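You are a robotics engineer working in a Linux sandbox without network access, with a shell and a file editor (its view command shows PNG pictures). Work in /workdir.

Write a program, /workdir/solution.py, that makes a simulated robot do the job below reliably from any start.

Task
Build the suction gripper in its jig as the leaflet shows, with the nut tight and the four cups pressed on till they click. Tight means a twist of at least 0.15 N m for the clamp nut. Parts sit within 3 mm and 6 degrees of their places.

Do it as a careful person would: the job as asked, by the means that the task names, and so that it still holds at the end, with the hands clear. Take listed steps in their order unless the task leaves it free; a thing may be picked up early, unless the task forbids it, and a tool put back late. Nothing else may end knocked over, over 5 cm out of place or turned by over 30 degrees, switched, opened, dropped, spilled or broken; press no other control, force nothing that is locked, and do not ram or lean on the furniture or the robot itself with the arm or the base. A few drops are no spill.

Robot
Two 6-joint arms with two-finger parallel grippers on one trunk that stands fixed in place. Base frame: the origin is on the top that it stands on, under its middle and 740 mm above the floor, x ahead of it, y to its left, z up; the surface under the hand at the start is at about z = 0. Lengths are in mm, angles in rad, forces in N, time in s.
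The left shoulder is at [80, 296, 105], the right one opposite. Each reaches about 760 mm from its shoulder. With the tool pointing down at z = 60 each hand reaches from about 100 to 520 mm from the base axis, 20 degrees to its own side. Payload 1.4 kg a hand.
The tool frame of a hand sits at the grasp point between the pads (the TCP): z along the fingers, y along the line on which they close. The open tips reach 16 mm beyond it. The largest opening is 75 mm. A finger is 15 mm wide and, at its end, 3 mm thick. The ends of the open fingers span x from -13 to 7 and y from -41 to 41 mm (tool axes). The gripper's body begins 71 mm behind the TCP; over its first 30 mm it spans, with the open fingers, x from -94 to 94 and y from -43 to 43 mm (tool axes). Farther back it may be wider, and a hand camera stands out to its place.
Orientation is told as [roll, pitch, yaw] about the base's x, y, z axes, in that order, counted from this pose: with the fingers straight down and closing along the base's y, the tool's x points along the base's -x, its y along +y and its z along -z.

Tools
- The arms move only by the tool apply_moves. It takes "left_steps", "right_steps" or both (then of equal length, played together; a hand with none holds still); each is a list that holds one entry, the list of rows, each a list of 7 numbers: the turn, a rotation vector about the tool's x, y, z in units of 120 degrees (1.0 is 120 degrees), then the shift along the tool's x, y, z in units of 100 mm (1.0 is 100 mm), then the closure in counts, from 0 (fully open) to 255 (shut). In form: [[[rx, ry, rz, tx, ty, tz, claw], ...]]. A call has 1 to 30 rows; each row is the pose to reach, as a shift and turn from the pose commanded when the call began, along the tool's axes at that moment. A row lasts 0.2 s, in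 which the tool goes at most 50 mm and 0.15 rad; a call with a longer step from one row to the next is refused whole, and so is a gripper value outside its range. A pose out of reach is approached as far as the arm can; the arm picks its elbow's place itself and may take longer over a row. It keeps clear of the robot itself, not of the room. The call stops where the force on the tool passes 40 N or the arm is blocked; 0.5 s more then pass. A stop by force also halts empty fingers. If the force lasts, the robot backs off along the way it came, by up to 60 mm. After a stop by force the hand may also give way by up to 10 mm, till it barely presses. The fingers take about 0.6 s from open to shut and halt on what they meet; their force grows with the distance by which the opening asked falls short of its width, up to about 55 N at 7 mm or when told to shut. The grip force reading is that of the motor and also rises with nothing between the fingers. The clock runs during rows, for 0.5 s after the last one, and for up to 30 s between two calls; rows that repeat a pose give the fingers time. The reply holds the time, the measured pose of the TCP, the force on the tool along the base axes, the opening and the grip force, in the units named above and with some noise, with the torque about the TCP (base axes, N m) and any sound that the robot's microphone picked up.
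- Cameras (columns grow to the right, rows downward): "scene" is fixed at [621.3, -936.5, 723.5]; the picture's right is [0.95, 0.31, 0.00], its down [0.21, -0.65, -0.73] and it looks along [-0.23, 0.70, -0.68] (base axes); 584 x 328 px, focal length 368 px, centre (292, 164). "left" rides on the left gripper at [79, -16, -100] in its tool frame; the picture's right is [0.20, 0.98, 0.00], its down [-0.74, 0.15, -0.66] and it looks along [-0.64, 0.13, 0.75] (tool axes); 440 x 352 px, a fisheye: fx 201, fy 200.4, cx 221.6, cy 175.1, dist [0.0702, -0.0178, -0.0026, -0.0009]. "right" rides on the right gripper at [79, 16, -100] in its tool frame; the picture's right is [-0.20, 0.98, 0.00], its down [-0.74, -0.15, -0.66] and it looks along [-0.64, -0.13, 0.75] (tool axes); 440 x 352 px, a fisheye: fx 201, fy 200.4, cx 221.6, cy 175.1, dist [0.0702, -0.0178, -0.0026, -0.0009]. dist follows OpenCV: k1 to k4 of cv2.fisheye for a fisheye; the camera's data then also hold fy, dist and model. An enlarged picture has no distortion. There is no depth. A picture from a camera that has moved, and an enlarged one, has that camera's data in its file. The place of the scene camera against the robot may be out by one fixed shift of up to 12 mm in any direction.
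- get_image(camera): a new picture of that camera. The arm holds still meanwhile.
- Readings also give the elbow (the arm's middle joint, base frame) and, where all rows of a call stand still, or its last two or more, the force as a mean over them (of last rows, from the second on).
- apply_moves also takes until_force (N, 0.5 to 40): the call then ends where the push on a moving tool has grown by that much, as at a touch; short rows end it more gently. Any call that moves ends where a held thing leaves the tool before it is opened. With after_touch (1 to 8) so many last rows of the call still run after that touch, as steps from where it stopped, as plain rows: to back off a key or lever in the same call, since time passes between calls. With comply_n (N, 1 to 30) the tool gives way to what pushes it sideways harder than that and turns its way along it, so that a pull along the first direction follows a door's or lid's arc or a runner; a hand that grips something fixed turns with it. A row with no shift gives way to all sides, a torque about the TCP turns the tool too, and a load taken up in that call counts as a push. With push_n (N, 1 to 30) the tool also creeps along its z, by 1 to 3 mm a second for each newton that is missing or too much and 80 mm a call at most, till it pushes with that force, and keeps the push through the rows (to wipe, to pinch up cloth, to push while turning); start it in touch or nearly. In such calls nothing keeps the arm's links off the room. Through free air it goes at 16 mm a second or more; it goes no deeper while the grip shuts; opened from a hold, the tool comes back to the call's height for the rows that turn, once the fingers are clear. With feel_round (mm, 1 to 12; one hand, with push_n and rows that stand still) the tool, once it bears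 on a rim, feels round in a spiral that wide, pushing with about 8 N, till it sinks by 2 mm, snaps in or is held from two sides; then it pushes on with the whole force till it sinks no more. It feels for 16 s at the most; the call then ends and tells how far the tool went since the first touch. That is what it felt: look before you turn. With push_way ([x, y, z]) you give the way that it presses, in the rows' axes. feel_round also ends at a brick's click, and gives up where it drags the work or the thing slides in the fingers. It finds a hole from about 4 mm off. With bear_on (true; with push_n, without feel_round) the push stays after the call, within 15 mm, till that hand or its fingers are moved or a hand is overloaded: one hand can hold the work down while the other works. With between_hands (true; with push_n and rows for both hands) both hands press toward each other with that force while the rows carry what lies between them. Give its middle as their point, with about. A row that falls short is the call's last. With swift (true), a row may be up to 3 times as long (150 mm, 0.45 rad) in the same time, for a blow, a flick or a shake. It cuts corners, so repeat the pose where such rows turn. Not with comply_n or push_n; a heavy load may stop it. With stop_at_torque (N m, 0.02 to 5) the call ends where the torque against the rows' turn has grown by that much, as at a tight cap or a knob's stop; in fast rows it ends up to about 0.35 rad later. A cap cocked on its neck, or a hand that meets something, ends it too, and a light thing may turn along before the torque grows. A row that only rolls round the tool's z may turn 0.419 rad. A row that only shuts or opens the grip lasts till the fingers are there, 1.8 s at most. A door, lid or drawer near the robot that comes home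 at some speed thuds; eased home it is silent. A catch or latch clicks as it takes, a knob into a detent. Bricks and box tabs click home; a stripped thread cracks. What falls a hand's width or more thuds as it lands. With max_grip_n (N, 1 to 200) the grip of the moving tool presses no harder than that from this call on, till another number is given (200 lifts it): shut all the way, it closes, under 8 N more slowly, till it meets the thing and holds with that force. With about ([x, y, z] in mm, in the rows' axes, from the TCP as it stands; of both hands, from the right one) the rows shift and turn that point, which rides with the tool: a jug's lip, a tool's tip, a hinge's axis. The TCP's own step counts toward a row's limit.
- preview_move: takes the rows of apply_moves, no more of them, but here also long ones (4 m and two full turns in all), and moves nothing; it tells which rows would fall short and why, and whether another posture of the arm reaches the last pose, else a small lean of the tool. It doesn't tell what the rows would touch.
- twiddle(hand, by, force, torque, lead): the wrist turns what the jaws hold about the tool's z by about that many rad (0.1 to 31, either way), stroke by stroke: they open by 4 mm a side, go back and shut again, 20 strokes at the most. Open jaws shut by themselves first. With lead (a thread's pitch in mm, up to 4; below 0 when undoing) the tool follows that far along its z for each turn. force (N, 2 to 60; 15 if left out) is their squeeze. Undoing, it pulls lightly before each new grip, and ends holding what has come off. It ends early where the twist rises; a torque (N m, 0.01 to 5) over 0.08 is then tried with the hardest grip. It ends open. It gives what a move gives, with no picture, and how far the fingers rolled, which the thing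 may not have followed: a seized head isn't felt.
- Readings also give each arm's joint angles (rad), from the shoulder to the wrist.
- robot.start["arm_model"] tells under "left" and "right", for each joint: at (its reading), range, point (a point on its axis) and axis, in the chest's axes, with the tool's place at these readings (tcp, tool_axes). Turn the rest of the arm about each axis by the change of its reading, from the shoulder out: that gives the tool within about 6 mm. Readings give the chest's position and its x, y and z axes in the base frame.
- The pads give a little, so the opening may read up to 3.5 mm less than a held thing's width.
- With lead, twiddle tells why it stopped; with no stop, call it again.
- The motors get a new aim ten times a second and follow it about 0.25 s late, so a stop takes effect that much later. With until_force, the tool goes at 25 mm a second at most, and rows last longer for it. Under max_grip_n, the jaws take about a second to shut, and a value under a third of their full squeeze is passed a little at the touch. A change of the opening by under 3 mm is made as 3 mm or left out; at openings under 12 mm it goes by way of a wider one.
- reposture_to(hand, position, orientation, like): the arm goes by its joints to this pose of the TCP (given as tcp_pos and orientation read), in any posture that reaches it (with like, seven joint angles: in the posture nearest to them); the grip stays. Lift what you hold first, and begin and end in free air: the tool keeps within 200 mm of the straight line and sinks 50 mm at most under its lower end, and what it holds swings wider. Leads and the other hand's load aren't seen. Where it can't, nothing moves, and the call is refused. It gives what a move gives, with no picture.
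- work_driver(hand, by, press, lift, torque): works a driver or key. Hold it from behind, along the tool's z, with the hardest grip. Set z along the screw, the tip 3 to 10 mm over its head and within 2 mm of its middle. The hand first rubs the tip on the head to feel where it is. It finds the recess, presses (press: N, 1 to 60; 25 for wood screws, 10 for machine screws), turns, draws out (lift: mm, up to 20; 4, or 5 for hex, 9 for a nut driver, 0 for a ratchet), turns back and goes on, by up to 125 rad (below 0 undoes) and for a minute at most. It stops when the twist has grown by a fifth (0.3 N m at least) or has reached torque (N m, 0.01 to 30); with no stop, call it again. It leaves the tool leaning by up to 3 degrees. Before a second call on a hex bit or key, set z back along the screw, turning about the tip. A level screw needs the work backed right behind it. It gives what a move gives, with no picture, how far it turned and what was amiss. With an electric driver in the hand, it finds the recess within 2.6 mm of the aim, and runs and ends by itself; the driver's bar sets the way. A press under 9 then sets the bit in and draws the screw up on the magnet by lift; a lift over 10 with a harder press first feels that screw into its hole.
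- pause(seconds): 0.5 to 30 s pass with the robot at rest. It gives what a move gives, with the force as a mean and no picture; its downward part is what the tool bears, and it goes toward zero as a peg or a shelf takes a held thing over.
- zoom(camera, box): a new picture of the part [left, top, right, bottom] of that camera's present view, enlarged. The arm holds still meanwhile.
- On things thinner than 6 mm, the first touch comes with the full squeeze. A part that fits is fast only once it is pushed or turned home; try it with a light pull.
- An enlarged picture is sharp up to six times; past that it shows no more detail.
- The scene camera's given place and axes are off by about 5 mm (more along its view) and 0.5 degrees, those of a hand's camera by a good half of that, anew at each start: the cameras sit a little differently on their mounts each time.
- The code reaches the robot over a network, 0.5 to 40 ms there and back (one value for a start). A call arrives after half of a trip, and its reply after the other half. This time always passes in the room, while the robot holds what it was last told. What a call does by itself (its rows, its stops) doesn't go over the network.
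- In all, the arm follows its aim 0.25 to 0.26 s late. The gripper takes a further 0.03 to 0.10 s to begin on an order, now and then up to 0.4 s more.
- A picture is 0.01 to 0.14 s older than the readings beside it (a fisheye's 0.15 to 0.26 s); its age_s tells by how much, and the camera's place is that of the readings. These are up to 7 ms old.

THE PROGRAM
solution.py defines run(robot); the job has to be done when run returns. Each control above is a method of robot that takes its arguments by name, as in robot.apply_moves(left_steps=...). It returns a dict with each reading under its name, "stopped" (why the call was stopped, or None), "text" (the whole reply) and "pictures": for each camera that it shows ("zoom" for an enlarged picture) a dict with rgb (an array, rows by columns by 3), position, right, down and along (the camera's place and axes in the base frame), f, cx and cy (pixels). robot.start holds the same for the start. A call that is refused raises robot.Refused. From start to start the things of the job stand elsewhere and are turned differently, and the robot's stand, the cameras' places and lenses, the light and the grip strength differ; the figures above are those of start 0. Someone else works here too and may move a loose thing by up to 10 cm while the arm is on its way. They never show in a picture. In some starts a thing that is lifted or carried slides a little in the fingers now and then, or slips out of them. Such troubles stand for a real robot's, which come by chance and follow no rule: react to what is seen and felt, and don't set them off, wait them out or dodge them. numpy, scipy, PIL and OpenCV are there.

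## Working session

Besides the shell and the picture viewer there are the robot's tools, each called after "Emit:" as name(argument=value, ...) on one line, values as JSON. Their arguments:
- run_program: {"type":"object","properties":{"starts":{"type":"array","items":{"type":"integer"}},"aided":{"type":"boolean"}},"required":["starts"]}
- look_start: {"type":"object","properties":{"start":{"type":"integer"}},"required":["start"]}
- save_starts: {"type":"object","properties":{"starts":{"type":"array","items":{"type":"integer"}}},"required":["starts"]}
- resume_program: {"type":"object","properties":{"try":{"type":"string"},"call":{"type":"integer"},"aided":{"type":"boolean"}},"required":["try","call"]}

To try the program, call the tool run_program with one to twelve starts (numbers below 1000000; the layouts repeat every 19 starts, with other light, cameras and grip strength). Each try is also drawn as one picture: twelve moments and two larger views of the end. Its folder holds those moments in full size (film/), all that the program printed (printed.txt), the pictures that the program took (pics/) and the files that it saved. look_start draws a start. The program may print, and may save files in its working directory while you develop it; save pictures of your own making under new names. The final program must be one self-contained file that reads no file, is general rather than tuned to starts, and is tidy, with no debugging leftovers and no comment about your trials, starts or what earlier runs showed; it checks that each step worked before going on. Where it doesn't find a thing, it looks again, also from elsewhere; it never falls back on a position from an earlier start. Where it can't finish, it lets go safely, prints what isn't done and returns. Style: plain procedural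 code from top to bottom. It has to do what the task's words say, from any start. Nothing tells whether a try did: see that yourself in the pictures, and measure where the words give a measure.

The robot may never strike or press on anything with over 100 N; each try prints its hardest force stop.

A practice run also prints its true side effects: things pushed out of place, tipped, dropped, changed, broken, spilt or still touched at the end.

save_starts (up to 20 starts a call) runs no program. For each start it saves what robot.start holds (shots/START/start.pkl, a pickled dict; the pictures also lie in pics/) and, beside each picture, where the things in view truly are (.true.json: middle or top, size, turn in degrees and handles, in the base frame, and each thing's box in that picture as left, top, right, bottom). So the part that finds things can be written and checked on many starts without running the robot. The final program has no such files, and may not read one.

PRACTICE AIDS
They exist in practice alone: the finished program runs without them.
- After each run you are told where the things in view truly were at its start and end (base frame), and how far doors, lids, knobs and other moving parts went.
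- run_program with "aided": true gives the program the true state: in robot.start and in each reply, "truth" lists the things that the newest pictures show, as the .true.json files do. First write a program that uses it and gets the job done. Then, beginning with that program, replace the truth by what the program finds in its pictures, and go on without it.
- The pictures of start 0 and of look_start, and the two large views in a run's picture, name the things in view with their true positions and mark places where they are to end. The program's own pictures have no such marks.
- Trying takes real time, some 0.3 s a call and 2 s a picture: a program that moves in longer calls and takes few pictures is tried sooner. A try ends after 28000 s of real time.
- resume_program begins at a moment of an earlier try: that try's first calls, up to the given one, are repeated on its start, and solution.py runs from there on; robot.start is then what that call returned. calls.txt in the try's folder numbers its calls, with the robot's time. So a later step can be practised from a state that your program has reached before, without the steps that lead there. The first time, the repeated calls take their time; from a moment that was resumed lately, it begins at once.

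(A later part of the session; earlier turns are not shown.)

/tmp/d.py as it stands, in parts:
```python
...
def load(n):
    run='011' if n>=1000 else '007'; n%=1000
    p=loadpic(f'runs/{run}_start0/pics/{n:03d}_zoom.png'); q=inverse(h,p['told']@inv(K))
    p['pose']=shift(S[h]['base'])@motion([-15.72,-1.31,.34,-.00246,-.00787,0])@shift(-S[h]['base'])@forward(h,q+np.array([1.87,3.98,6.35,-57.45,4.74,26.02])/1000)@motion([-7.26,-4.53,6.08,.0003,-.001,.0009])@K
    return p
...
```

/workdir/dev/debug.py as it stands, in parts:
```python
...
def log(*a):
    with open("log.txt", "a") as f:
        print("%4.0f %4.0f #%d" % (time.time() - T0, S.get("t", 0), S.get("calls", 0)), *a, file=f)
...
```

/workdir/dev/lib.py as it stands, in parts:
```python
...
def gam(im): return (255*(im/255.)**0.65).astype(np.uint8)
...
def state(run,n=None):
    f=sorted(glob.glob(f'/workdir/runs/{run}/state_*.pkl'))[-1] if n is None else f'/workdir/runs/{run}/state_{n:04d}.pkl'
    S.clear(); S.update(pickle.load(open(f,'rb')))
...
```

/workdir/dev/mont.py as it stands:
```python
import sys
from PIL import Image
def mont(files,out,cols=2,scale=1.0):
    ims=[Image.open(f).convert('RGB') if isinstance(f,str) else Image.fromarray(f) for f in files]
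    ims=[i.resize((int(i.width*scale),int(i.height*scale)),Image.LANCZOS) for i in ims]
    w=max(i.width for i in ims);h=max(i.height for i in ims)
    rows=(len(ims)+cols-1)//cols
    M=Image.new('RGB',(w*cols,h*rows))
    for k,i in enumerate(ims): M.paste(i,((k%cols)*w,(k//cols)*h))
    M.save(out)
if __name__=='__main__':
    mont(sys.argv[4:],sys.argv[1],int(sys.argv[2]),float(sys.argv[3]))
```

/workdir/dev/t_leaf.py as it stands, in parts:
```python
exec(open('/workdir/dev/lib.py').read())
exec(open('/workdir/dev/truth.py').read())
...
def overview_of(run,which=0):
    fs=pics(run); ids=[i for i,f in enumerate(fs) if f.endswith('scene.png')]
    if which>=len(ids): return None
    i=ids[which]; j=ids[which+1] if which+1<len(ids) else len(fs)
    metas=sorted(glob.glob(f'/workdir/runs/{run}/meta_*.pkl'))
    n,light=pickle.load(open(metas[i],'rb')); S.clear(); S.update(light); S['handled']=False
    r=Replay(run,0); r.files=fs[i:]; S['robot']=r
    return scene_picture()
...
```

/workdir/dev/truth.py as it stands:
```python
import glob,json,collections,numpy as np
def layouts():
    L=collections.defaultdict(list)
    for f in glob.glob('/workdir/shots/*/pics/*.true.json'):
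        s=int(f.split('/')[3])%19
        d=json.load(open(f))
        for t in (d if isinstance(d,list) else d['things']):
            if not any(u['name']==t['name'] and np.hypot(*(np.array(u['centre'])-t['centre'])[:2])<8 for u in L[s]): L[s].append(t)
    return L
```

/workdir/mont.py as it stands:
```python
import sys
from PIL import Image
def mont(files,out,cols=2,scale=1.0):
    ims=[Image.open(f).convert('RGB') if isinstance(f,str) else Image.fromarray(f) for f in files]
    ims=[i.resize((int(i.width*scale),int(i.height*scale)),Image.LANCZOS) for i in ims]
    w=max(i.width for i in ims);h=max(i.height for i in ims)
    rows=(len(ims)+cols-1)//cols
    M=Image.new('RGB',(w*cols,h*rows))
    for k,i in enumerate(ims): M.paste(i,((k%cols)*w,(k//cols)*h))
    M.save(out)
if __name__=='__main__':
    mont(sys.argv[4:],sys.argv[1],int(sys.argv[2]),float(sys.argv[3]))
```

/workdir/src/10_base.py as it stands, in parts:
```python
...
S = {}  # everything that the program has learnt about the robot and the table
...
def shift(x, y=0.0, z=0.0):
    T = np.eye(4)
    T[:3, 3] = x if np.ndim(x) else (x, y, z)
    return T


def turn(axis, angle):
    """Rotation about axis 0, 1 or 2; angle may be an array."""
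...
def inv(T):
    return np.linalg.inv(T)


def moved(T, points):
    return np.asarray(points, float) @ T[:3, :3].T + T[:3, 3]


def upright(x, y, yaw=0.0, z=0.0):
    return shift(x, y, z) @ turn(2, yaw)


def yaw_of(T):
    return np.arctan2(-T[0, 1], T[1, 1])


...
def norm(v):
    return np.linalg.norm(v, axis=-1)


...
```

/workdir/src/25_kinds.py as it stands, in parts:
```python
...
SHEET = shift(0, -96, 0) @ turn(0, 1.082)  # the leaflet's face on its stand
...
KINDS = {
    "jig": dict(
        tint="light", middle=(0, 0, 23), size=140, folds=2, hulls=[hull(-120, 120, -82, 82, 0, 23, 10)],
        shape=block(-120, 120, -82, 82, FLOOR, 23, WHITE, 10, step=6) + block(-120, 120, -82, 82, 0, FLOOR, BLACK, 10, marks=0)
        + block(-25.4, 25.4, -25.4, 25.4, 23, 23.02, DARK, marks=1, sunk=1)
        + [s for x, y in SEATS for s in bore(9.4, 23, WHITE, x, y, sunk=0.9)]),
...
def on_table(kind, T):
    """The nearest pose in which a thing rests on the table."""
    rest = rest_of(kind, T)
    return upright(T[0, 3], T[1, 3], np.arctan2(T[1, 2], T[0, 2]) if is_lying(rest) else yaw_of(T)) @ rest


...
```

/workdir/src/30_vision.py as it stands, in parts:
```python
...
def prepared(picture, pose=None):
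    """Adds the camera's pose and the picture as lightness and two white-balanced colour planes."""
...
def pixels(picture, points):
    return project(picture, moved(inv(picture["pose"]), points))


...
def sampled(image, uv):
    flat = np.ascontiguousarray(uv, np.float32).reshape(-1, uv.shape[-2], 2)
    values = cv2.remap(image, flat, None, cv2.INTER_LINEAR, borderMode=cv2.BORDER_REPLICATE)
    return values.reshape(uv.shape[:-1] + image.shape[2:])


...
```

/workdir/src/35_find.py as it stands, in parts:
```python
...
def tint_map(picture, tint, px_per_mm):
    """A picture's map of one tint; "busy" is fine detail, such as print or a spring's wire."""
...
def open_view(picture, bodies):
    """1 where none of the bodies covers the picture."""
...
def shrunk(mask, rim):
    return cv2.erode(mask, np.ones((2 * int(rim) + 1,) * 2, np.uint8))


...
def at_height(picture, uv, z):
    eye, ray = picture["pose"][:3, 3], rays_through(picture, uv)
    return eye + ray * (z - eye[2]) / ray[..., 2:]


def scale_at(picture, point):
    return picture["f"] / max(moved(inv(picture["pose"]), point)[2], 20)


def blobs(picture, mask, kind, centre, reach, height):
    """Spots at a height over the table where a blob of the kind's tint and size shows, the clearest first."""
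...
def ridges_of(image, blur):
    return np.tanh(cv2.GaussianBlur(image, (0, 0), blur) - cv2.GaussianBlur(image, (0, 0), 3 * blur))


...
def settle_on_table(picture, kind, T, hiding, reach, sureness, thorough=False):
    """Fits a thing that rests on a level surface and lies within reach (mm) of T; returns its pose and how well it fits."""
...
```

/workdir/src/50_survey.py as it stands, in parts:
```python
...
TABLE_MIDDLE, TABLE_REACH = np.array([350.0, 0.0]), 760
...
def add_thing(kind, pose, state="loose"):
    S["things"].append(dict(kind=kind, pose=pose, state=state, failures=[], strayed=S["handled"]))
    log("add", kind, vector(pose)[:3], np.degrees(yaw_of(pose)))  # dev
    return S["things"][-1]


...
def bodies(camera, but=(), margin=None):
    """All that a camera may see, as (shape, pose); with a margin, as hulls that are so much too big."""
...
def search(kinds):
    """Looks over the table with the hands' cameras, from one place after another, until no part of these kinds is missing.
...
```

View /tmp/m.png

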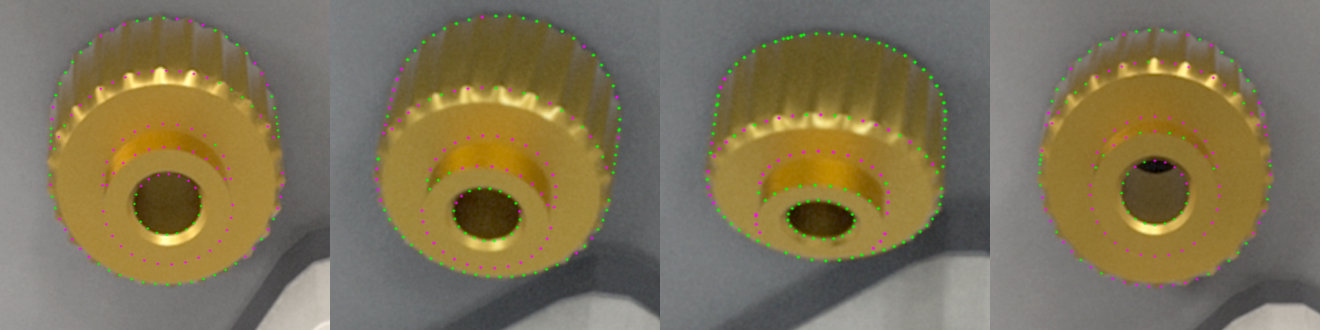

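```bash
cd /workdir && sed -i '/print(true_leaflet/d' dev/t_leaf.py && python3 dev/t_leaf.py 043_start214; python3 - <<'EOF'
import glob,re,numpy as np
seen={}
for f in sorted(glob.glob('/workdir/runs/0[34]*/log.txt')):
    t=open(f).read(); j=re.search(r'add jig \[(.*?)\] (\S+)',t); l=re.search(r'add leaflet \[(.*?)\] (\S+)',t)
    if j and l:
        J=np.array(j[1].split(),float); L=np.array(l[1].split(),float); a=np.radians(float(l[2])); d=(J-L)[:2]
        s=int(f.split('start')[1].split('/')[0])
        seen.setdefault(s%19,[]).append((s,J[:2].round().tolist(),round((float(l[2])-float(j[2])+90)%180-90),round(d@[np.cos(a),np.sin(a)]),round(d@[-np.sin(a),np.cos(a)])))
for k in sorted(seen): print(k,seen[k][0][1],[(x[0],)+x[2:] for x in seen[k]][:7])
EOF
```

```text
[[ 710.  174.  131.]
 [  62. -702.  131.]]
[[ 536.  150.  131.]
 [  50. -696.  131.]]
0 [349.0, -209.0] [(209, 1, -48, -315)]
1 [332.0, -109.0] [(39, -2, 76, -337), (191, -2, 67, -336), (210, -2, 65, -338)]
2 [377.0, -199.0] [(40, -3, 50, -306), (40, -3, 50, -306), (211, 4, 32, -347)]
3 [316.0, -204.0] [(41, 2, -63, -332), (41, 2, -63, -332), (193, 2, -77, -345)]
4 [362.0, -185.0] [(42, -1, -56, -352), (42, -1, -56, -352), (213, -1, -54, -354)]
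5 [353.0, -191.0] [(43, 0, -10, -318), (214, 63, 118, 4)]
6 [373.0, -143.0] [(196, 2, 34, -326), (215, 2, 38, -318)]
7 [365.0, -204.0] [(45, -6, 29, -324), (197, -2, 29, -323), (216, -5, 45, -327)]
8 [358.0, -191.0] [(198, -4, 122, -344), (198, -4, 122, -344), (217, -5, 131, -355)]
9 [427.0, -166.0] [(218, -1, 83, -346)]
11 [370.0, -197.0] [(220, -2, 52, -339)]
12 [358.0, -155.0] [(202, 2, -13, -373), (202, 2, -14, -373), (221, 8, -53, -328)]
13 [375.0, -211.0] [(51, 0, -8, -331), (203, 0, -9, -330), (222, 0, -10, -329)]
14 [366.0, -196.0] [(52, 2, 9, -348), (223, 0, -60, -336)]
15 [267.0, 240.0] [(205, -1, -40, -358), (205, -1, -40, -358), (224, 1, -64, -353)]
16 [404.0, -166.0] [(206, -2, -41, -355), (206, -2, -41, -355), (225, -2, -34, -347)]
17 [374.0, -206.0] [(207, -2, 99, -308)]
18 [351.0, -190.0] [(208, -9, 5, -330)]
```

View /tmp/m.png

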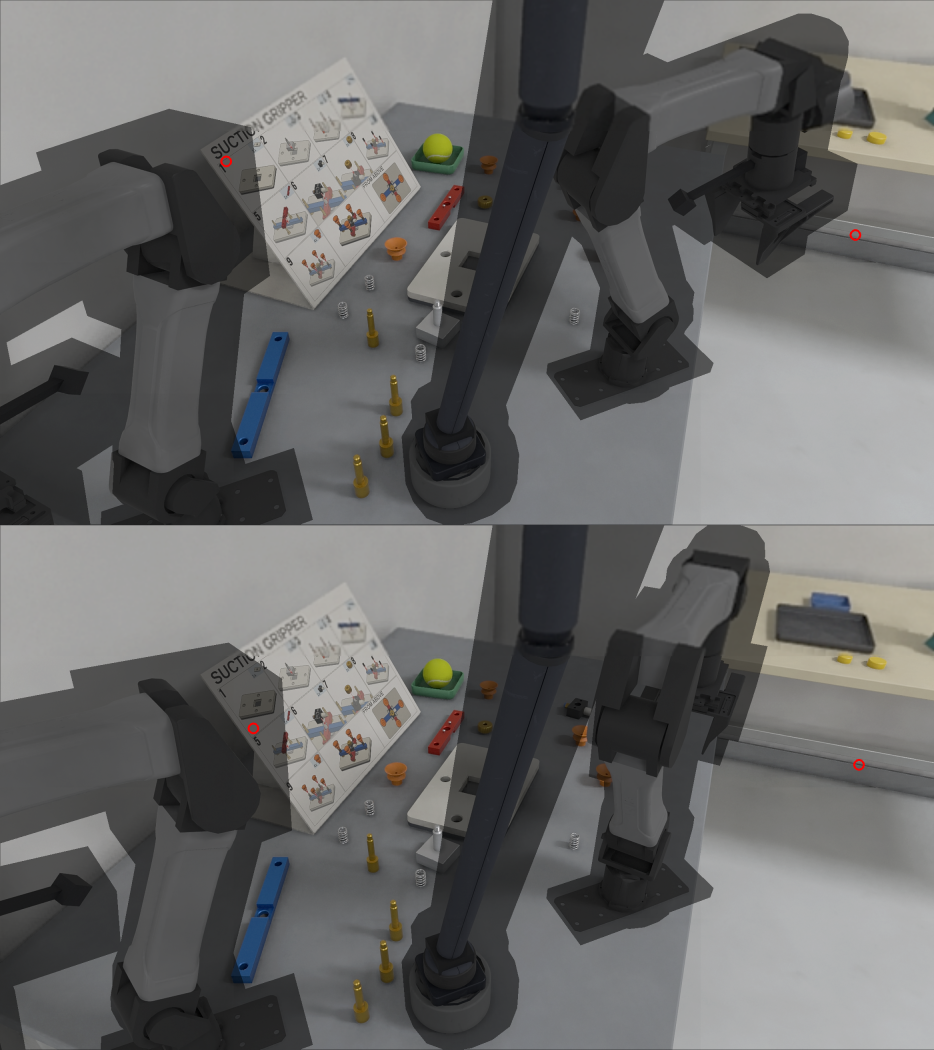

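```bash
cd /workdir && cat src/20_shapes.py | sed -n 1,75p; sed -n 30,136p src/25_kinds.py
```

```text
# ------------------------------------------------------------------ shapes
# A shape is a list of convex solids, each with the colour it has in soft light.

WHITE, TABLE, BLACK, STEEL = (165, 165, 158), (78, 80, 82), (30, 30, 31), (135, 136, 137)
BRASS, ORANGE, BLUE, RED = (115, 85, 20), (150, 72, 22), (15, 55, 115), (112, 16, 12)
FINGER, DARK, GREEN, LIME = (45, 45, 45), (60, 60, 60), (35, 85, 50), (125, 145, 15)


def solid(low, high, colour, frame=np.eye(4), step=2.5, marks=3, sunk=0.0, sharp=True):
    """The solid between two anticlockwise rings of corners, with points along its edges.

    marks says which edges count: none (0), those of the lower ring (1), or all (3).
    sunk says how much lower they truly lie, as at the foot of a chamfer. Unless they are sharp, they show only in silhouette.
    """
    low, high = moved(frame, low), moved(frame, high)
    n = len(low)
    nxt = np.roll(np.arange(n), -1)
    sides = unit(np.cross(high[nxt] - low, high - low[nxt]))
    caps = [unit(np.cross(ring - ring.mean(0), ring[nxt] - ring.mean(0)).sum(0)) for ring in (low, high)]
    normals = np.vstack([sides, -caps[0], caps[1]])
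    corners = np.vstack([low, high])
    edges = []
    for i in range(n):
        for a, b, face in ((low[i], low[nxt[i]], n), (high[i], high[nxt[i]], n + 1), (low[i], high[i], (i - 1) % n))[:marks]:
            count = max(1, round(norm(b - a) / step))
            edges += [np.r_[a + (b - a) * (k + 0.5) / count, unit(b - a), normals[i], normals[face], sunk]
                      for k in range(count)]
    middle = (corners.min(0) + corners.max(0)) / 2
    return dict(normals=normals, offsets=(corners @ normals.T).max(0), corners=corners, middle=middle,
                radius=norm(corners - middle).max(), colour=np.array(colour, float), sharp=sharp,
                edges=np.array(edges).reshape(-1, 13))


def placed(shape, T):
    """A shape moved into other axes."""
    R = T[:3, :3].T
    return [dict(part, normals=part["normals"] @ R, offsets=part["offsets"] + part["normals"] @ R @ T[:3, 3],
                 corners=moved(T, part["corners"]), middle=moved(T, part["middle"]),
                 edges=np.c_[moved(T, part["edges"][:, :3]), (part["edges"][:, 3:12].reshape(-1, 3) @ R).reshape(-1, 9),
                             part["edges"][:, 12]])
            for part in shape]


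def ring(radius, z, x=0.0, y=0.0, n=28):
    a = (np.arange(n) + 0.5) * 2 * np.pi / n
    return np.c_[x + radius * np.cos(a), y + radius * np.sin(a), np.full(n, float(z))]


def oblong(x0, x1, y0, y1, z, rounding=0.0):
    points = []
    for k, (x, y) in enumerate(((x1, y1), (x0, y1), (x0, y0), (x1, y0))):
        centre = np.array([x, y]) - rounding * np.sign([x - (x0 + x1) / 2, y - (y0 + y1) / 2])
        for a in (k + np.linspace(0, 1, 4 if rounding else 1)) * np.pi / 2:
            points.append([*(centre + rounding * np.array([np.cos(a), np.sin(a)])), z])
    return np.array(points)


def block(x0, x1, y0, y1, z0, z1, colour, rounding=0.0, **more):
    return [solid(oblong(x0, x1, y0, y1, z0, rounding), oblong(x0, x1, y0, y1, z1, rounding), colour, **more)]


def turned(profile, colour, x=0.0, y=0.0, n=28, **more):
    """A round body from its (radius, height) profile."""
    return [solid(ring(r0, z0, x, y, n), ring(r1, z1, x, y, n), colour, **more)
            for (r0, z0), (r1, z1) in zip(profile, profile[1:]) if z1 > z0]


def bore(radius, z, colour, x=0.0, y=0.0, shade=0.4, sunk=0.0):
    """The mouth of a hole, as a dark disc."""
    return turned([(radius, z), (radius, z + 0.02)], shade * np.array(colour), x, y, n=20, marks=1, step=1.5, sunk=sunk)
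                for z, back, front, recess, thick in FINGER_CUTS]
        shape += [solid(low, high, FINGER, step=1.5, marks=3 * (k < 3)) for k, (high, low) in enumerate(zip(cuts, cuts[1:]))]
    return shape + block(-94, 10, -70, 70, -101, -64, FINGER, marks=0)


FINGER_CUTS = ((16, 1, 5.5, 0, 1.5), (13.5, -7, 7, 0, 2), (-12, -28, 7, 0, 6.5), (-42, -45, 7, 1.8, 19), (-64, -58, 7, 2, 30))
SEATS = ((95, 0), (-95, 0), (0, 60), (0, -60))
FLOOR = 10.5  # height of the bottom of the jig's holes
SHEET = shift(0, -96, 0) @ turn(0, 1.082)  # the leaflet's face on its stand
COIL = np.array([[7 * np.cos(2 * np.pi * t), 7 * np.sin(2 * np.pi * t), 1 + 5.5 * np.clip(t, 0, 4)] for t in np.arange(-0.5, 5, 0.05)])
MAST = shift(0, 0, 85) @ turn(1, -0.3)

# tint: the map in which a kind stands out; middle: a point well inside it; size: its radius seen from above;
# folds: how often it fits onto itself in one turn (0 for a round thing); rough: how blurred its outline is (mm);
# falls: the leans (degrees) at which it may come to rest if it falls over.
KINDS = {
    "jig": dict(
        tint="light", middle=(0, 0, 23), size=140, folds=2, hulls=[hull(-120, 120, -82, 82, 0, 23, 10)],
        shape=block(-120, 120, -82, 82, FLOOR, 23, WHITE, 10, step=6) + block(-120, 120, -82, 82, 0, FLOOR, BLACK, 10, marks=0)
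        + block(-25.4, 25.4, -25.4, 25.4, 23, 23.02, DARK, marks=1, sunk=1)
        + [s for x, y in SEATS for s in bore(9.4, 23, WHITE, x, y, sunk=0.9)]),
    "leaflet": dict(
        tint="busy", middle=(0, -26, 131), size=220, folds=1, hulls=[hull(-210, 210, 0, 300, -120, 0, frame=SHEET)],
        shape=block(-210, 210, 0, 297, -1, 0, WHITE, frame=SHEET, step=8)),
    "wall": dict(hulls=[hull(-2000, 2000, 0, 900, -800, 1500)], shape=[]),
    "tray": dict(
        tint="green", middle=(0, 0, 20), size=60, folds=4, rough=1.6, hulls=[hull(-52, 52, -52, 52, 0, 26, 14), drum(36, 0, 72)],
        shape=block(-47.7, 47.7, -47.7, 47.7, 0, 23, GREEN, 8, step=4, sharp=False)
        + turned([(33.8 * np.sin(a), 35.3 - 33.8 * np.cos(a)) for a in np.linspace(0.9, 2.9, 6)], LIME, n=16, step=8, sharp=False)),
    "mast": dict(
        tint="light", middle=(0, 0, 30), size=55, folds=0,
        hulls=[drum(60, 0, 42), drum(45, 0, 110), drum(30, 0, 900, MAST)], shape=turned([(55, 0), (55, 38)], STEEL)),
    "hub": dict(
        tint="light", middle=(0, 0, 22), size=35, folds=4, falls=(90, 114.5), hulls=[hull(-25, 25, -25, 25, 0, 22), drum(7, 0, 69)],
        shape=block(-24.9, 24.9, -24.9, 24.9, 0.4, 21.7, STEEL)
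        + turned([(7, 21.7), (7, 57.5), (4.6, 58.4), (4, 58.4), (4, 67.7), (3, 69)], STEEL, step=1.5)),
    "stem": dict(
        tint="brass", middle=(0, 0, 16), size=9, folds=0, falls=(90, 96), hulls=[drum(9, 0, 22), drum(5, 0, 71)],
        shape=turned([(8.2, 0), (9, 0.8), (9, 21.9), (5, 21.9), (5, 61.4), (4, 62.4), (4, 69.9), (2.9, 71)], BRASS, step=1.5)),
    "long arm": dict(
        tint="blue", middle=(0, 0, 12), size=110, folds=2, hulls=[hull(-110, 110, -12, 12, 0, 16)],
        shape=block(-110, -12.5, -12, 12, 0, 16, BLUE) + block(12.5, 110, -12, 12, 0, 16, BLUE)
        + block(-12.5, 12.5, -12, 12, 0, 8, BLUE) + bore(7.9, 8, BLUE) + bore(5.7, 16, BLUE, 95) + bore(5.7, 16, BLUE, -95)),
    "short arm": dict(
        tint="red", middle=(0, 0, 12), size=76, folds=2, hulls=[hull(-12, 12, -75, 75, 0, 16), hull(-3, 3, -20, 20, 0, 22)],
        shape=block(-12, 12, -75, -12.5, 0, 16, RED) + block(-12, 12, 12.5, 75, 0, 16, RED)
        + block(-12, 12, -12.5, 12.5, 8, 16, RED) + bore(7.9, 16, RED) + bore(5.7, 16, RED, 0, 60) + bore(5.7, 16, RED, 0, -60)
        + [s for y in (17, -17) for s in turned([(2.5, 16), (2.5, 22)], STEEL, 0, y, n=10, marks=0)]),
    "ejector": dict(
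        tint="dark", middle=(0, 0, 14), size=30, folds=1, hulls=[hull(-15, 15, -24, 24, 0, 22), hull(-29, 38, -8, 8, 3, 19)],
        shape=block(-14.9, 14.9, -24, 24, 0, 22, BLACK, 3) + across([(5, 15), (5, 17)], STEEL, 11)
        + across([(7, 17), (8, 18), (8, 36.9), (7, 37.9)], WHITE, 11)
        + across([(5.5, -26), (5.5, -15)], BRASS, 11) + across([(5.5, -29), (5.5, -26)], BLUE, 11)
        + bore(7.5, 22, BLACK) + bore(3, 22, BLACK, 0, 17) + bore(3, 22, BLACK, 0, -17)),
    "nut": dict(
        tint="brass", middle=(0, 0, 12), size=15, folds=0, rough=1.3, falls=(90, 180), hulls=[drum(15, 0, 18)],
        shape=turned([(7.4, 0), (7.4, 5), (15.05, 5), (15.05, 17), (14.1, 18)], BRASS, step=1.5)
        + bore(4.3, 18, BRASS, sunk=0.7) + bore(4.3, -0.02, BRASS, sunk=-0.7)),
    "spring": dict(
        tint="busy", middle=(0, 0, 12), size=8, folds=0, rough=1.0, falls=(90,), hulls=[drum(8, 0, 24)],
        shape=turned([(7.8, 0.5), (7.8, 23.3)], STEEL, step=1.5) + bore(6, 23.3, STEEL, shade=0.6)),
    "cup": dict(
        tint="orange", middle=(0, 0, 22), size=20, folds=0, falls=(67, 79, 180), hulls=[drum(20, 10, 31), drum(10, 0, 31)],
        shape=turned([(10, 0), (10, 10), (17, 14.6), (17, 15.2), (11.3, 20), (20, 30), (20, 30.8)], ORANGE, step=1.5, sharp=False)),
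}


def tipped(kind, lean):
    """A thing's pose when it touches the table and leans toward x."""
    corners = moved(turn(1, lean), np.vstack([part["corners"] for part in KINDS[kind]["shape"]]))
    return shift(0, 0, -corners[:, 2].min()) @ turn(1, lean)


def rests_of(kind):
    """The ways in which a thing can rest on the table; in the first it stands as it should."""
    return [np.eye(4)] + [tipped(kind, np.radians(lean)) for lean in KINDS[kind].get("falls", ())]


def rest_of(kind, T):
    return min(rests_of(kind), key=lambda rest: abs(lean_of(rest) - lean_of(T)))


def is_lying(T):
    return 0.4 < lean_of(T) < 2.8


def on_table(kind, T):
    """The nearest pose in which a thing rests on the table."""
    rest = rest_of(kind, T)
    return upright(T[0, 3], T[1, 3], np.arctan2(T[1, 2], T[0, 2]) if is_lying(rest) else yaw_of(T)) @ rest


def twins(kind, T):
    """All the poses in which a part is the same as at T."""
    folds = KINDS[kind]["folds"] or 24
    return T @ turn(2, np.arange(folds) * 2 * np.pi / folds)


def nearest_twin(kind, T, like):
    """Of the poses in which a thing looks the same as at T, the one nearest to another."""
    spin, folds = yaw_of(inv(T) @ like), KINDS[kind]["folds"]
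    return T @ turn(2, spin - wrap(spin, 2 * np.pi / folds) if folds else spin)


def corners_of(kind, T):
    signs = np.array(list(itertools.product((-1, 1), repeat=3)))
    return np.vstack([moved(T @ frame, signs * half) for frame, half, _ in KINDS[kind]["hulls"]])
```

```bash
cd /workdir && cat > /tmp/l1.py <<'EOF'
__name__='x'
exec(open('/workdir/dev/t_leaf.py').read())
out=[]
for run in sorted(os.path.basename(d) for d in glob.glob('/workdir/runs/0[34]*')):
    f=f'/workdir/runs/{run}/log.txt'
    if not os.path.exists(f): continue
    t=open(f).read(); j=re.search(r'#(\d+) add jig \[(.*?)\] (\S+)',t); l=re.search(r'add leaflet \[(.*?)\] (\S+)',t)
    if not(j and l) or not glob.glob(f'/workdir/runs/{run}/meta_*'): continue
    nsc=len(re.findall('jig scene',t))
    try: p=overview_of(run,nsc-1)
    except Exception as e: print(run,e); continue
    keep=dict(S); del keep['robot']
    state(run); keep['scene error']=S['scene error']; jig=upright(*np.array(j[2].split(),float)[:2],np.radians(float(j[3])))
    p['pose']=S['scene error']@p['told']
    L=upright(*np.array(l[1].split(),float)[:2],np.radians(float(l[2])))
    p['rgb']=p['rgb'].astype(np.uint8)
    pickle.dump((keep,{k:v for k,v in p.items() if k not in('planes','balanced','tints')},jig,L,'anchor' in t or '214' in run),open(f'/tmp/leaf_{run}.pkl','wb')); out.append(run)
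print(len(out),out)
EOF
python3 /tmp/l1.py
```

```text
035_start40 list index out of range
035_start41 list index out of range
035_start42 list index out of rangeTraceback (most recent call last):
  File "/tmp/l1.py", line 13, in <module>
    state(run); keep['scene error']=S['scene error']; jig=upright(*np.array(j[2].split(),float)[:2],np.radians(float(j[3])))
    ~~~~~^^^^^
  File "<string>", line 57, in state
IndexError: list index out of range
```

```bash
cd /workdir && python3 - <<'EOF'
s=open('/tmp/l1.py').read()
s=s.replace("or not glob.glob(f'/workdir/runs/{run}/meta_*')","or not glob.glob(f'/workdir/runs/{run}/meta_*') or not glob.glob(f'/workdir/runs/{run}/state_*')")
open('/tmp/l1.py','w').write(s)
EOF
python3 /tmp/l1.py 2>&1 | tail -5; df -h /tmp /workdir | tail -2
```

```text
35 ['037_start39', '037_start40', '037_start41', '037_start42', '037_start43', '037_start45', '037_start52', '040_start191', '040_start193', '040_start196', '040_start197', '040_start202', '040_start203', '040_start205', '040_start207', '040_start208', '041_start198', '041_start202', '041_start205', '041_start206', '042_start209', '042_start210', '042_start211', '042_start213', '043_start214', '043_start215', '043_start216', '043_start217', '043_start218', '043_start220', '043_start221', '043_start222', '043_start223', '043_start224', '043_start225']
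/dev/vda        252G   18G   65G  22% /
/dev/vda        252G   18G   65G  22% /
```

```bash
cd /workdir && cat > /tmp/l2.py <<'EOF'
exec(open('/workdir/dev/lib.py').read())
ims=[]
for f in sorted(glob.glob('/tmp/leaf_*.pkl')):
    keep,p,jig,L,adrift=pickle.load(open(f,'rb'))
    g=np.stack(np.meshgrid(np.arange(-250,250,1.6),np.arange(335,-40,-1.6),0.),-1)[:,:,0]
    im=gam(sampled(p['rgb'],pixels(p,moved(L@SHEET,g)))).copy()
    cv2.rectangle(im,(25,24),(287,209),(255,0,0),1)
    cv2.putText(im,f[-7:-4]+('A' if adrift else ''),(3,14),0,.5,(255,255,0)); ims.append(im)
ims+=[ims[0]*0]*(-len(ims)%6)
cv2.imwrite('/tmp/m.png',np.vstack([np.hstack(ims[i:i+6]) for i in range(0,len(ims),6)])[...,::-1])
EOF
python3 /tmp/l2.py
```

```text
(no output)
```

View /tmp/m.png

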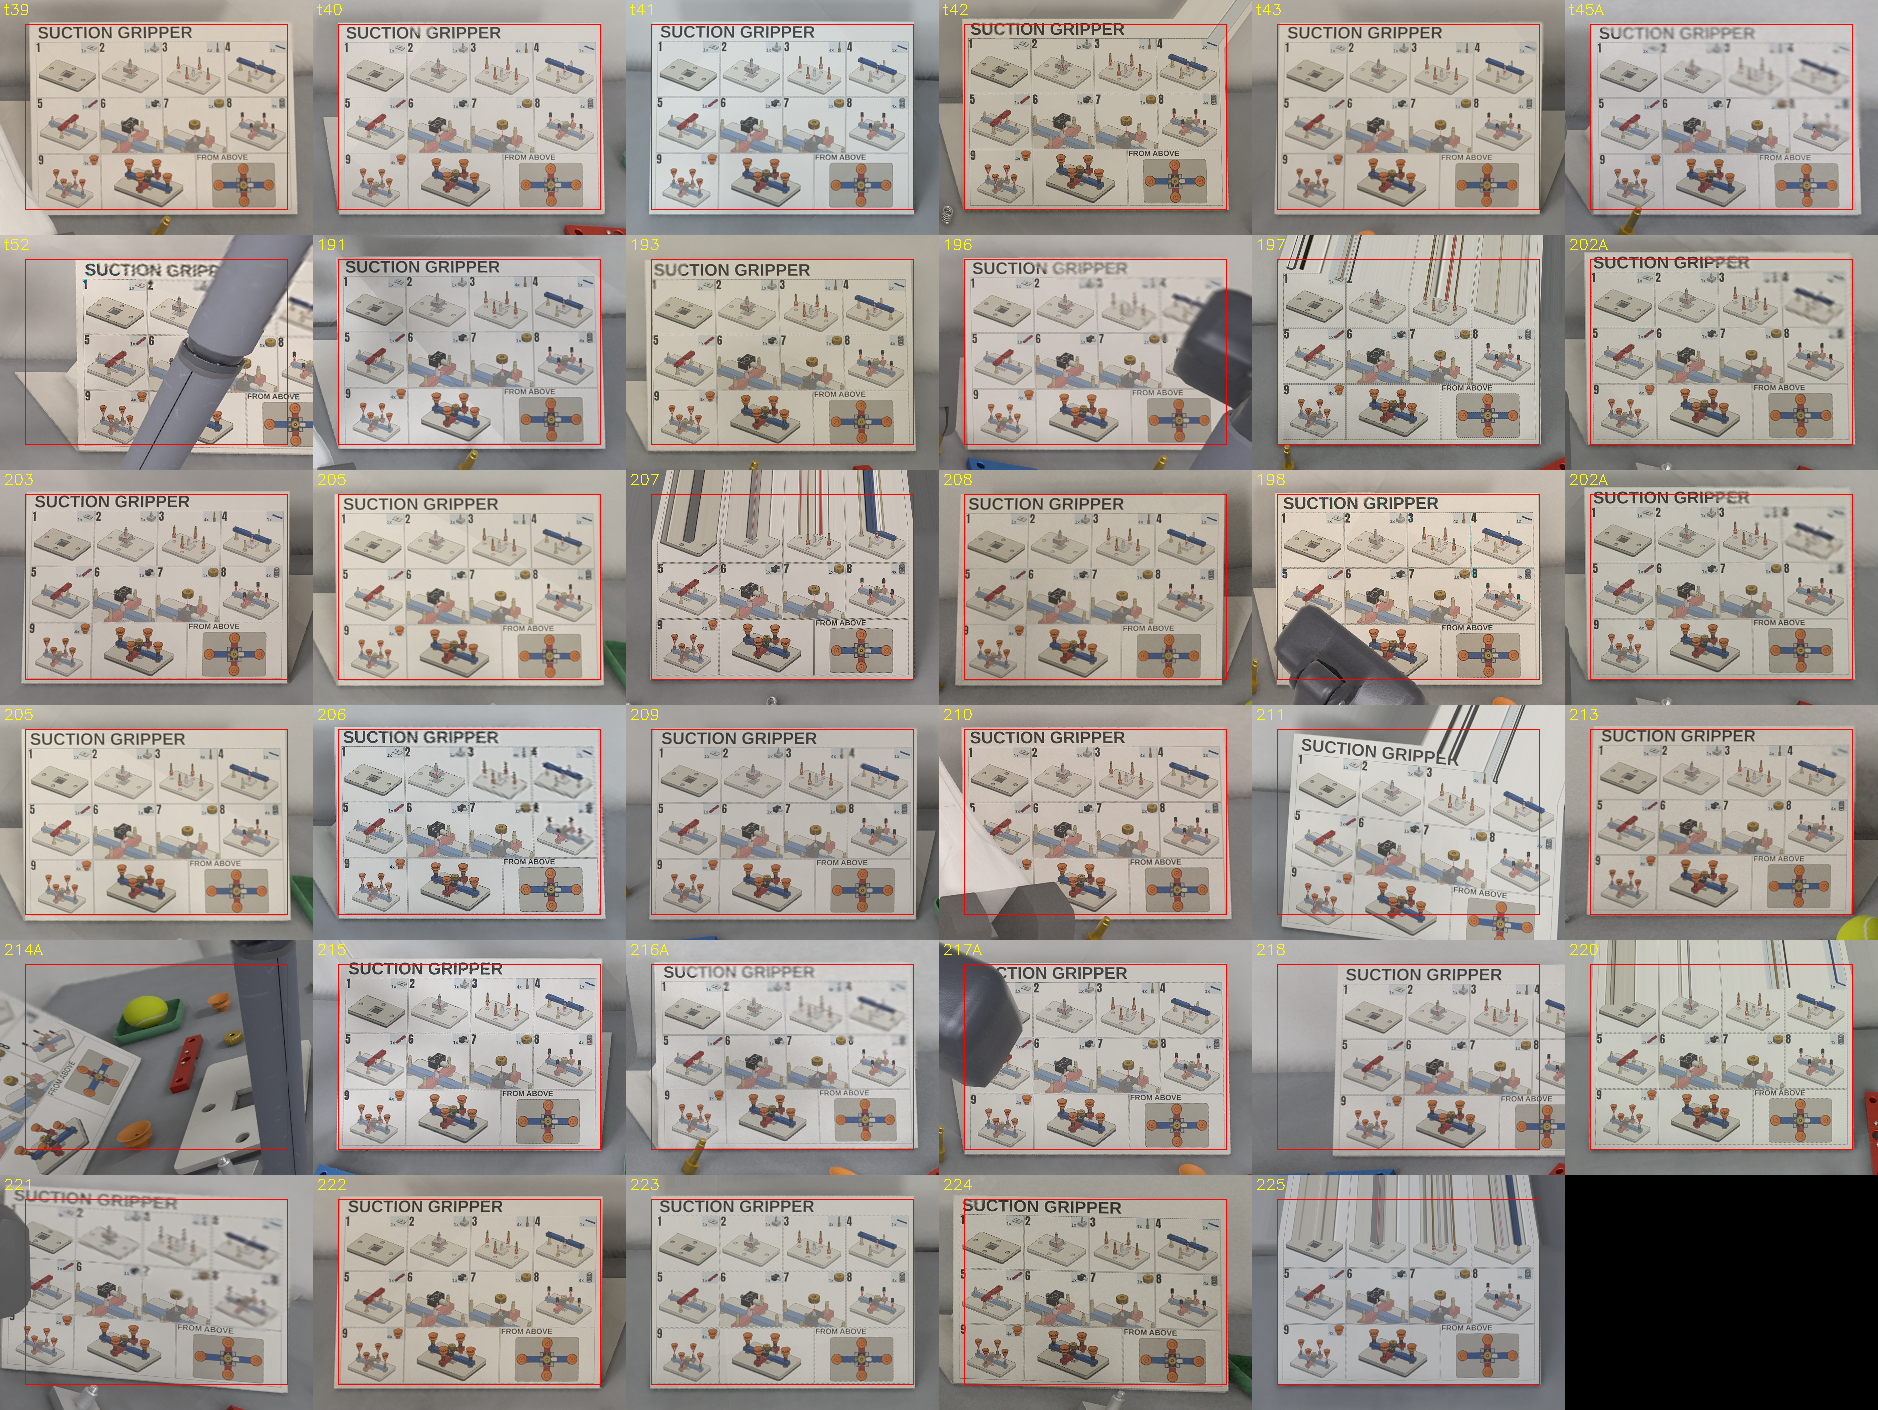

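```bash
cd /workdir && cat > /tmp/l3.py <<'EOF'
exec(open('/workdir/dev/lib.py').read())
PRINT = [(-192, 54, 275, 293), (-189, -109, 10, 62), (-80, 28, 10, 72), (78, 179, 6, 76),
         *[(x - 40, x + 40, y - 22, y + 22) for x in (-152, -51, 51, 152) for y in (120, 216)]]
def match_print(picture, mask, T, reach):
    """Slides the leaflet's print over a picture; returns how well it matches at best, and the leaflet's pose there."""
    def spots(spare):
        return np.stack(np.meshgrid(np.arange(-210 - spare, 211 + spare, 6), np.arange(-spare, 301 + spare, 6), 0), -1)[:, :, 0]
    x, y, _ = np.moveaxis(spots(0), -1, 0)
    model = ridges_of(np.float32(sum((x > a) & (x < b) & (y > c) & (y < d) for a, b, c, d in PRINT)), 1.5)
    uv = pixels(picture, moved(T @ SHEET, spots(reach)))
    seen = sampled(mask, uv)
    window = ridges_of(sampled(tint_map(picture, TINT, scale_at(picture, T[:3, 3])), uv)*GAIN, 1.5) * shrunk(seen, 2)
    power = np.sqrt(cv2.matchTemplate(window ** 2, np.ones_like(model), cv2.TM_CCORR) + 20)
    _, merit, _, place = cv2.minMaxLoc(cv2.matchTemplate(window, model / norm(model.ravel()), cv2.TM_CCORR) / power)
    middle = moved(T @ SHEET, [0, 150, 0])
    there = at_height(picture, pixels(picture, moved(T @ SHEET, [*(6 * np.array(place) - reach + [0, 150]), 0])), middle[2])
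    return merit, shift(there - middle) @ T
TINT,GAIN=sys.argv[1],float(sys.argv[2])
ims=[]
for f in sorted(glob.glob('/tmp/leaf_*.pkl')):
    keep,p,jig,L,adrift=pickle.load(open(f,'rb')); S.clear(); S.update(keep); pose=p['pose']; p=prepared(p,pose)
    S['things']=[t for t in S['things'] if t['kind']=='mast']; S['jig']=add_thing.__call__ and dict(kind='jig',pose=jig,state='fixed'); S['things'].append(S['jig'])
    t0=time.time()
    hiding=bodies('scene',margin=8); mask=open_view(p,hiding)
    trials=[]
    for blob in blobs(p, mask, "leaflet", TABLE_MIDDLE, TABLE_REACH, KINDS["leaflet"]["middle"][2])[:3]:
        facing = np.arctan2(blob[1], blob[0]) - np.pi / 2
        for yaw in np.arange(-1.2, 1.21, 0.15):
            trials.append(match_print(p,mask,upright(*blob[:2], facing + yaw) @ shift(0, 26),240))
    fine=[]
    for m,T in sorted(trials,key=lambda t:-t[0])[:6]:
        for reach,sw in ((120,.1),(30,.04)):
            m,T=max([match_print(p,mask,T@turn(2,y),reach) for y in (-sw,0,sw)],key=lambda t:t[0])
        fine.append((m,T))
    m,T=max(fine,key=lambda t:t[0]); rival=max([a for a,P in fine+trials if norm(P[:2,3]-T[:2,3])>250],default=0)
    P,share=settle_on_table(p,'leaflet',T,hiding,10,2); P=on_table('leaflet',P)
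    rel=lambda T:(round((np.degrees(yaw_of(T)-yaw_of(jig))+90)%180-90),*moved(inv(T),jig[:3,3])[:2].round().astype(int).tolist())
    s=int(f[:-4].split('start')[1]); print(s%19,s,'%.2f rival %.2f share %.2f'%(m,rival,share),rel(T),rel(P),rel(L),'%.1fs'%(time.time()-t0))
    g=np.stack(np.meshgrid(np.arange(-250,250,2.4),np.arange(335,-40,-2.4),0.),-1)[:,:,0]
    im=gam(sampled(p['rgb'],pixels(p,moved(P@SHEET,g)))).copy(); cv2.rectangle(im,(17,16),(191,139),(255,0,0),1); cv2.putText(im,str(s),(3,14),0,.5,(255,255,0)); ims.append(im)
ims+=[ims[0]*0]*(-len(ims)%6)
cv2.imwrite('/tmp/m.png',np.vstack([np.hstack(ims[i:i+6]) for i in range(0,len(ims),6)])[...,::-1])
EOF
python3 /tmp/l3.py dark 8 | sort -n > /tmp/a.txt & python3 /tmp/l3.py busy 3 | sort -n | cut -d' ' -f3-10 > /tmp/b.txt; wait; paste /tmp/a.txt /tmp/b.txt
```

```text
0 209 0.58 rival 0.32 share 0.85 (0, -45, -313) (1, -48, -315) (1, -48, -315) 0.9s	0.44 rival 0.43 share 0.61 (-2, 154, -568)
1 191 0.58 rival 0.35 share 0.82 (-1, 63, -341) (-2, 67, -336) (-2, 67, -336) 0.8s	0.41 rival 0.27 share 0.21 (-2, 177, -422)
1 210 0.45 rival 0.35 share 0.48 (0, 57, -335) (2, 35, -331) (-2, 65, -338) 0.8s	0.43 rival 0.29 share 0.11 (0, -39, -577)
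1 39 0.58 rival 0.48 share 0.75 (-1, 67, -339) (-2, 67, -337) (-2, 76, -337) 1.5s	0.42 rival 0.33 share 0.34 (-2, 27, -529)
2 211 0.53 rival 0.18 share 0.77 (-3, 55, -304) (-3, 50, -298) (4, 32, -347) 1.2s	0.42 rival 0.31 share 0.10 (-7, 231, -375)
2 40 0.58 rival 0.48 share 0.64 (-2, 43, -305) (-3, 51, -298) (-3, 50, -306) 0.8s	0.43 rival 0.34 share 0.21 (-7, 71, -528)
3 193 0.53 rival 0.40 share 0.42 (7, -101, -334) (4, -79, -335) (2, -77, -345) 0.8s	0.47 rival 0.39 share 0.68 (3, -180, -689)
3 41 0.55 rival 0.32 share 0.43 (0, -52, -334) (0, -52, -331) (2, -63, -332) 0.8s	0.43 rival 0.31 share 0.08 (-4, 140, -406)
4 213 0.60 rival 0.50 share 0.44 (-2, -43, -357) (-1, -52, -354) (-1, -54, -354) 0.9s	0.48 rival 0.46 share 0.36 (-1, 277, -699)
4 42 0.58 rival 0.47 share 0.41 (1, -70, -358) (2, -83, -354) (-1, -56, -352) 0.8s	0.42 rival 0.33 share 0.62 (-7, -51, -573)
5 214 0.55 rival 0.31 share 0.83 (2, -38, -346) (0, -24, -340) (63, 118, 4) 1.3s	0.36 rival 0.33 share 0.04 (89, -495, -248)
5 43 0.59 rival 0.35 share 0.80 (-1, -2, -318) (0, -10, -318) (0, -10, -318) 1.2s	0.45 rival 0.31 share 0.07 (-4, 228, -396)
6 196 0.42 rival 0.38 share 0.99 (1, 33, -322) (2, 34, -326) (2, 34, -326) 1.5s	0.43 rival 0.40 share 0.25 (1, -55, -576)
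6 215 0.56 rival 0.34 share 0.74 (1, 49, -325) (2, 39, -323) (2, 38, -318) 0.8s	0.41 rival 0.34 share 0.13 (-2, 132, -391)
7 197 0.51 rival 0.30 share 0.93 (-1, 23, -330) (-2, 29, -323) (-2, 29, -323) 0.7s	0.40 rival 0.29 share 0.49 (-7, 32, -312)
7 216 0.53 rival 0.33 share 0.71 (-4, 31, -336) (-5, 43, -328) (-5, 45, -327) 1.2s	0.39 rival 0.33 share 0.73 (-2, 12, -337)
7 45 0.56 rival 0.30 share 0.32 (-4, 17, -322) (-3, 2, -322) (-6, 29, -324) 0.9s	0.40 rival 0.28 share 0.84 (-4, 15, -324)
8 198 0.46 rival 0.39 share 0.07 (88, -180, -598) (89, -182, -595) (-4, 122, -344) 1.5s	0.33 rival 0.32 share 0.01 (89, -480, -657)
8 217 0.49 rival 0.29 share 0.69 (-4, 128, -358) (-5, 131, -355) (-5, 131, -355) 0.9s	0.39 rival 0.34 share 0.10 (-13, 59, -611)
9 218 0.54 rival 0.42 share 0.44 (-1, -12, -339) (-1, -19, -333) (-1, 83, -346) 0.9s	0.46 rival 0.43 share 0.38 (-2, 248, -674)
11 220 0.52 rival 0.00 share 0.92 (-1, 53, -348) (-2, 52, -339) (-2, 52, -339) 0.7s	0.39 rival 0.18 share 0.65 (-4, 48, -328)
12 202 0.60 rival 0.32 share 0.54 (2, -14, -381) (2, -23, -387) (2, -13, -373) 0.8s	0.43 rival 0.31 share 0.25 (2, -90, -595)
12 202 0.60 rival 0.32 share 0.54 (2, -14, -381) (2, -24, -387) (2, -14, -373) 0.8s	0.43 rival 0.31 share 0.25 (2, -91, -595)
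12 221 0.50 rival 0.28 share 0.81 (1, -6, -346) (2, -15, -347) (8, -53, -328) 1.1s	0.33 rival 0.31 share 0.51 (-2, -275, -650)
13 203 0.58 rival 0.26 share 0.35 (-2, 1, -329) (-2, 7, -329) (0, -9, -330) 0.8s	0.45 rival 0.34 share 0.06 (-4, 230, -404)
13 222 0.58 rival 0.29 share 0.80 (0, -3, -333) (0, -9, -329) (0, -10, -329) 0.8s	0.46 rival 0.26 share 0.10 (-4, 233, -406)
14 223 0.60 rival 0.32 share 0.73 (0, -58, -337) (1, -60, -331) (0, -60, -336) 0.8s	0.41 rival 0.31 share 0.13 (-7, 145, -407)
14 52 0.39 rival 0.30 share 0.17 (-6, -7, -486) (1, -57, -480) (2, 9, -348) 0.8s	0.43 rival 0.37 share 0.24 (84, -601, -391)
15 205 0.59 rival 0.39 share 0.86 (0, -45, -356) (-1, -40, -358) (-1, -40, -358) 0.8s	0.42 rival 0.34 share 0.05 (-7, 93, -460)
15 205 0.59 rival 0.39 share 0.86 (0, -45, -356) (-1, -40, -358) (-1, -40, -358) 1.4s	0.42 rival 0.34 share 0.05 (-7, 93, -460)
15 224 0.43 rival 0.43 share 0.18 (8, -209, -696) (5, -171, -706) (1, -64, -353) 1.1s	0.47 rival 0.42 share 0.11 (-1, -220, -735)
16 206 0.57 rival 0.33 share 0.83 (0, -61, -359) (-2, -41, -355) (-2, -41, -355) 0.8s	0.46 rival 0.28 share 0.33 (0, -176, -609)
16 225 0.48 rival 0.00 share 0.98 (-4, -25, -352) (-2, -34, -347) (-2, -34, -347) 0.7s	0.37 rival 0.00 share 0.69 (-6, -30, -343)
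17 207 0.48 rival 0.00 share 0.73 (-2, 105, -315) (-2, 109, -315) (-2, 99, -308) 1.1s	0.39 rival 0.00 share 0.50 (-2, 77, -297)
18 208 0.59 rival 0.27 share 0.85 (-10, 17, -328) (-9, 15, -330) (-9, 5, -330) 0.7s	0.45 rival 0.27 share 0.44 (-10, 217, -585)
```

```bash
cd /workdir && cat > /tmp/l4.py <<'EOF'
exec(open('/workdir/dev/lib.py').read())
acc=[]
g=np.stack(np.meshgrid(np.arange(-230,230,.5),np.arange(320,-20,-.5),0.),-1)[:,:,0]
for f in sorted(glob.glob('/tmp/leaf_*.pkl')):
    if int(f[:-4].split('start')[1]) not in (41,43,191,205,209,213,222,223,40): continue
    keep,p,jig,L,adrift=pickle.load(open(f,'rb'))
    im=sampled(p['rgb'],pixels(p,moved(L@SHEET,g))).astype(float); acc.append(im/np.percentile(im,80,axis=(0,1))*220)
im=np.clip(np.mean(acc,0),0,255).astype(np.uint8)
for x in range(-200,201,50): cv2.line(im,(2*(x+230),0),(2*(x+230),680),(255,0,0),1); cv2.putText(im,str(x),(2*(x+230)+2,12),0,.4,(0,0,255))
for y in range(0,301,50): cv2.line(im,(0,2*(320-y)),(920,2*(320-y)),(255,0,0),1); cv2.putText(im,str(y),(2,2*(320-y)-2),0,.4,(0,0,255))
cv2.imwrite('/tmp/m.png',im[...,::-1])
EOF
python3 /tmp/l4.py; grep -n "leaflet" src/*.py | grep -v "^src/50\|^src/25" | cut -c1-200
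```

```text
src/70_handle.py:34:def relocate_leaflet(hand, picture):
src/70_handle.py:35:    """Corrects the leaflet's place, if enough of it shows."""
src/70_handle.py:36:    leaflet = things("leaflet")[0]
src/70_handle.py:37:    px = scale_at(picture, leaflet["pose"][:3, 3])
src/70_handle.py:38:    T, share, count, _ = fit_pose([picture], KINDS["leaflet"]["shape"], leaflet["pose"], [3, 5, 0.5, 0.002, 0.002, 0.005],
src/70_handle.py:39:                                  bodies(hand, but=[leaflet]), np.geomspace(np.clip(20 * px, 6, 25), 3, 5))
src/70_handle.py:41:        log("   leaflet", round(float(share), 2), count, milli(inv(leaflet["pose"]) @ T))  # dev
src/70_handle.py:42:        leaflet["pose"] = on_table("leaflet", T)
src/70_handle.py:48:    relocate_leaflet(hand, picture)
src/80_job.py:6:    """Each part's place in the jig, in the leaflet's order; of two like places, the farther one comes first."""
```

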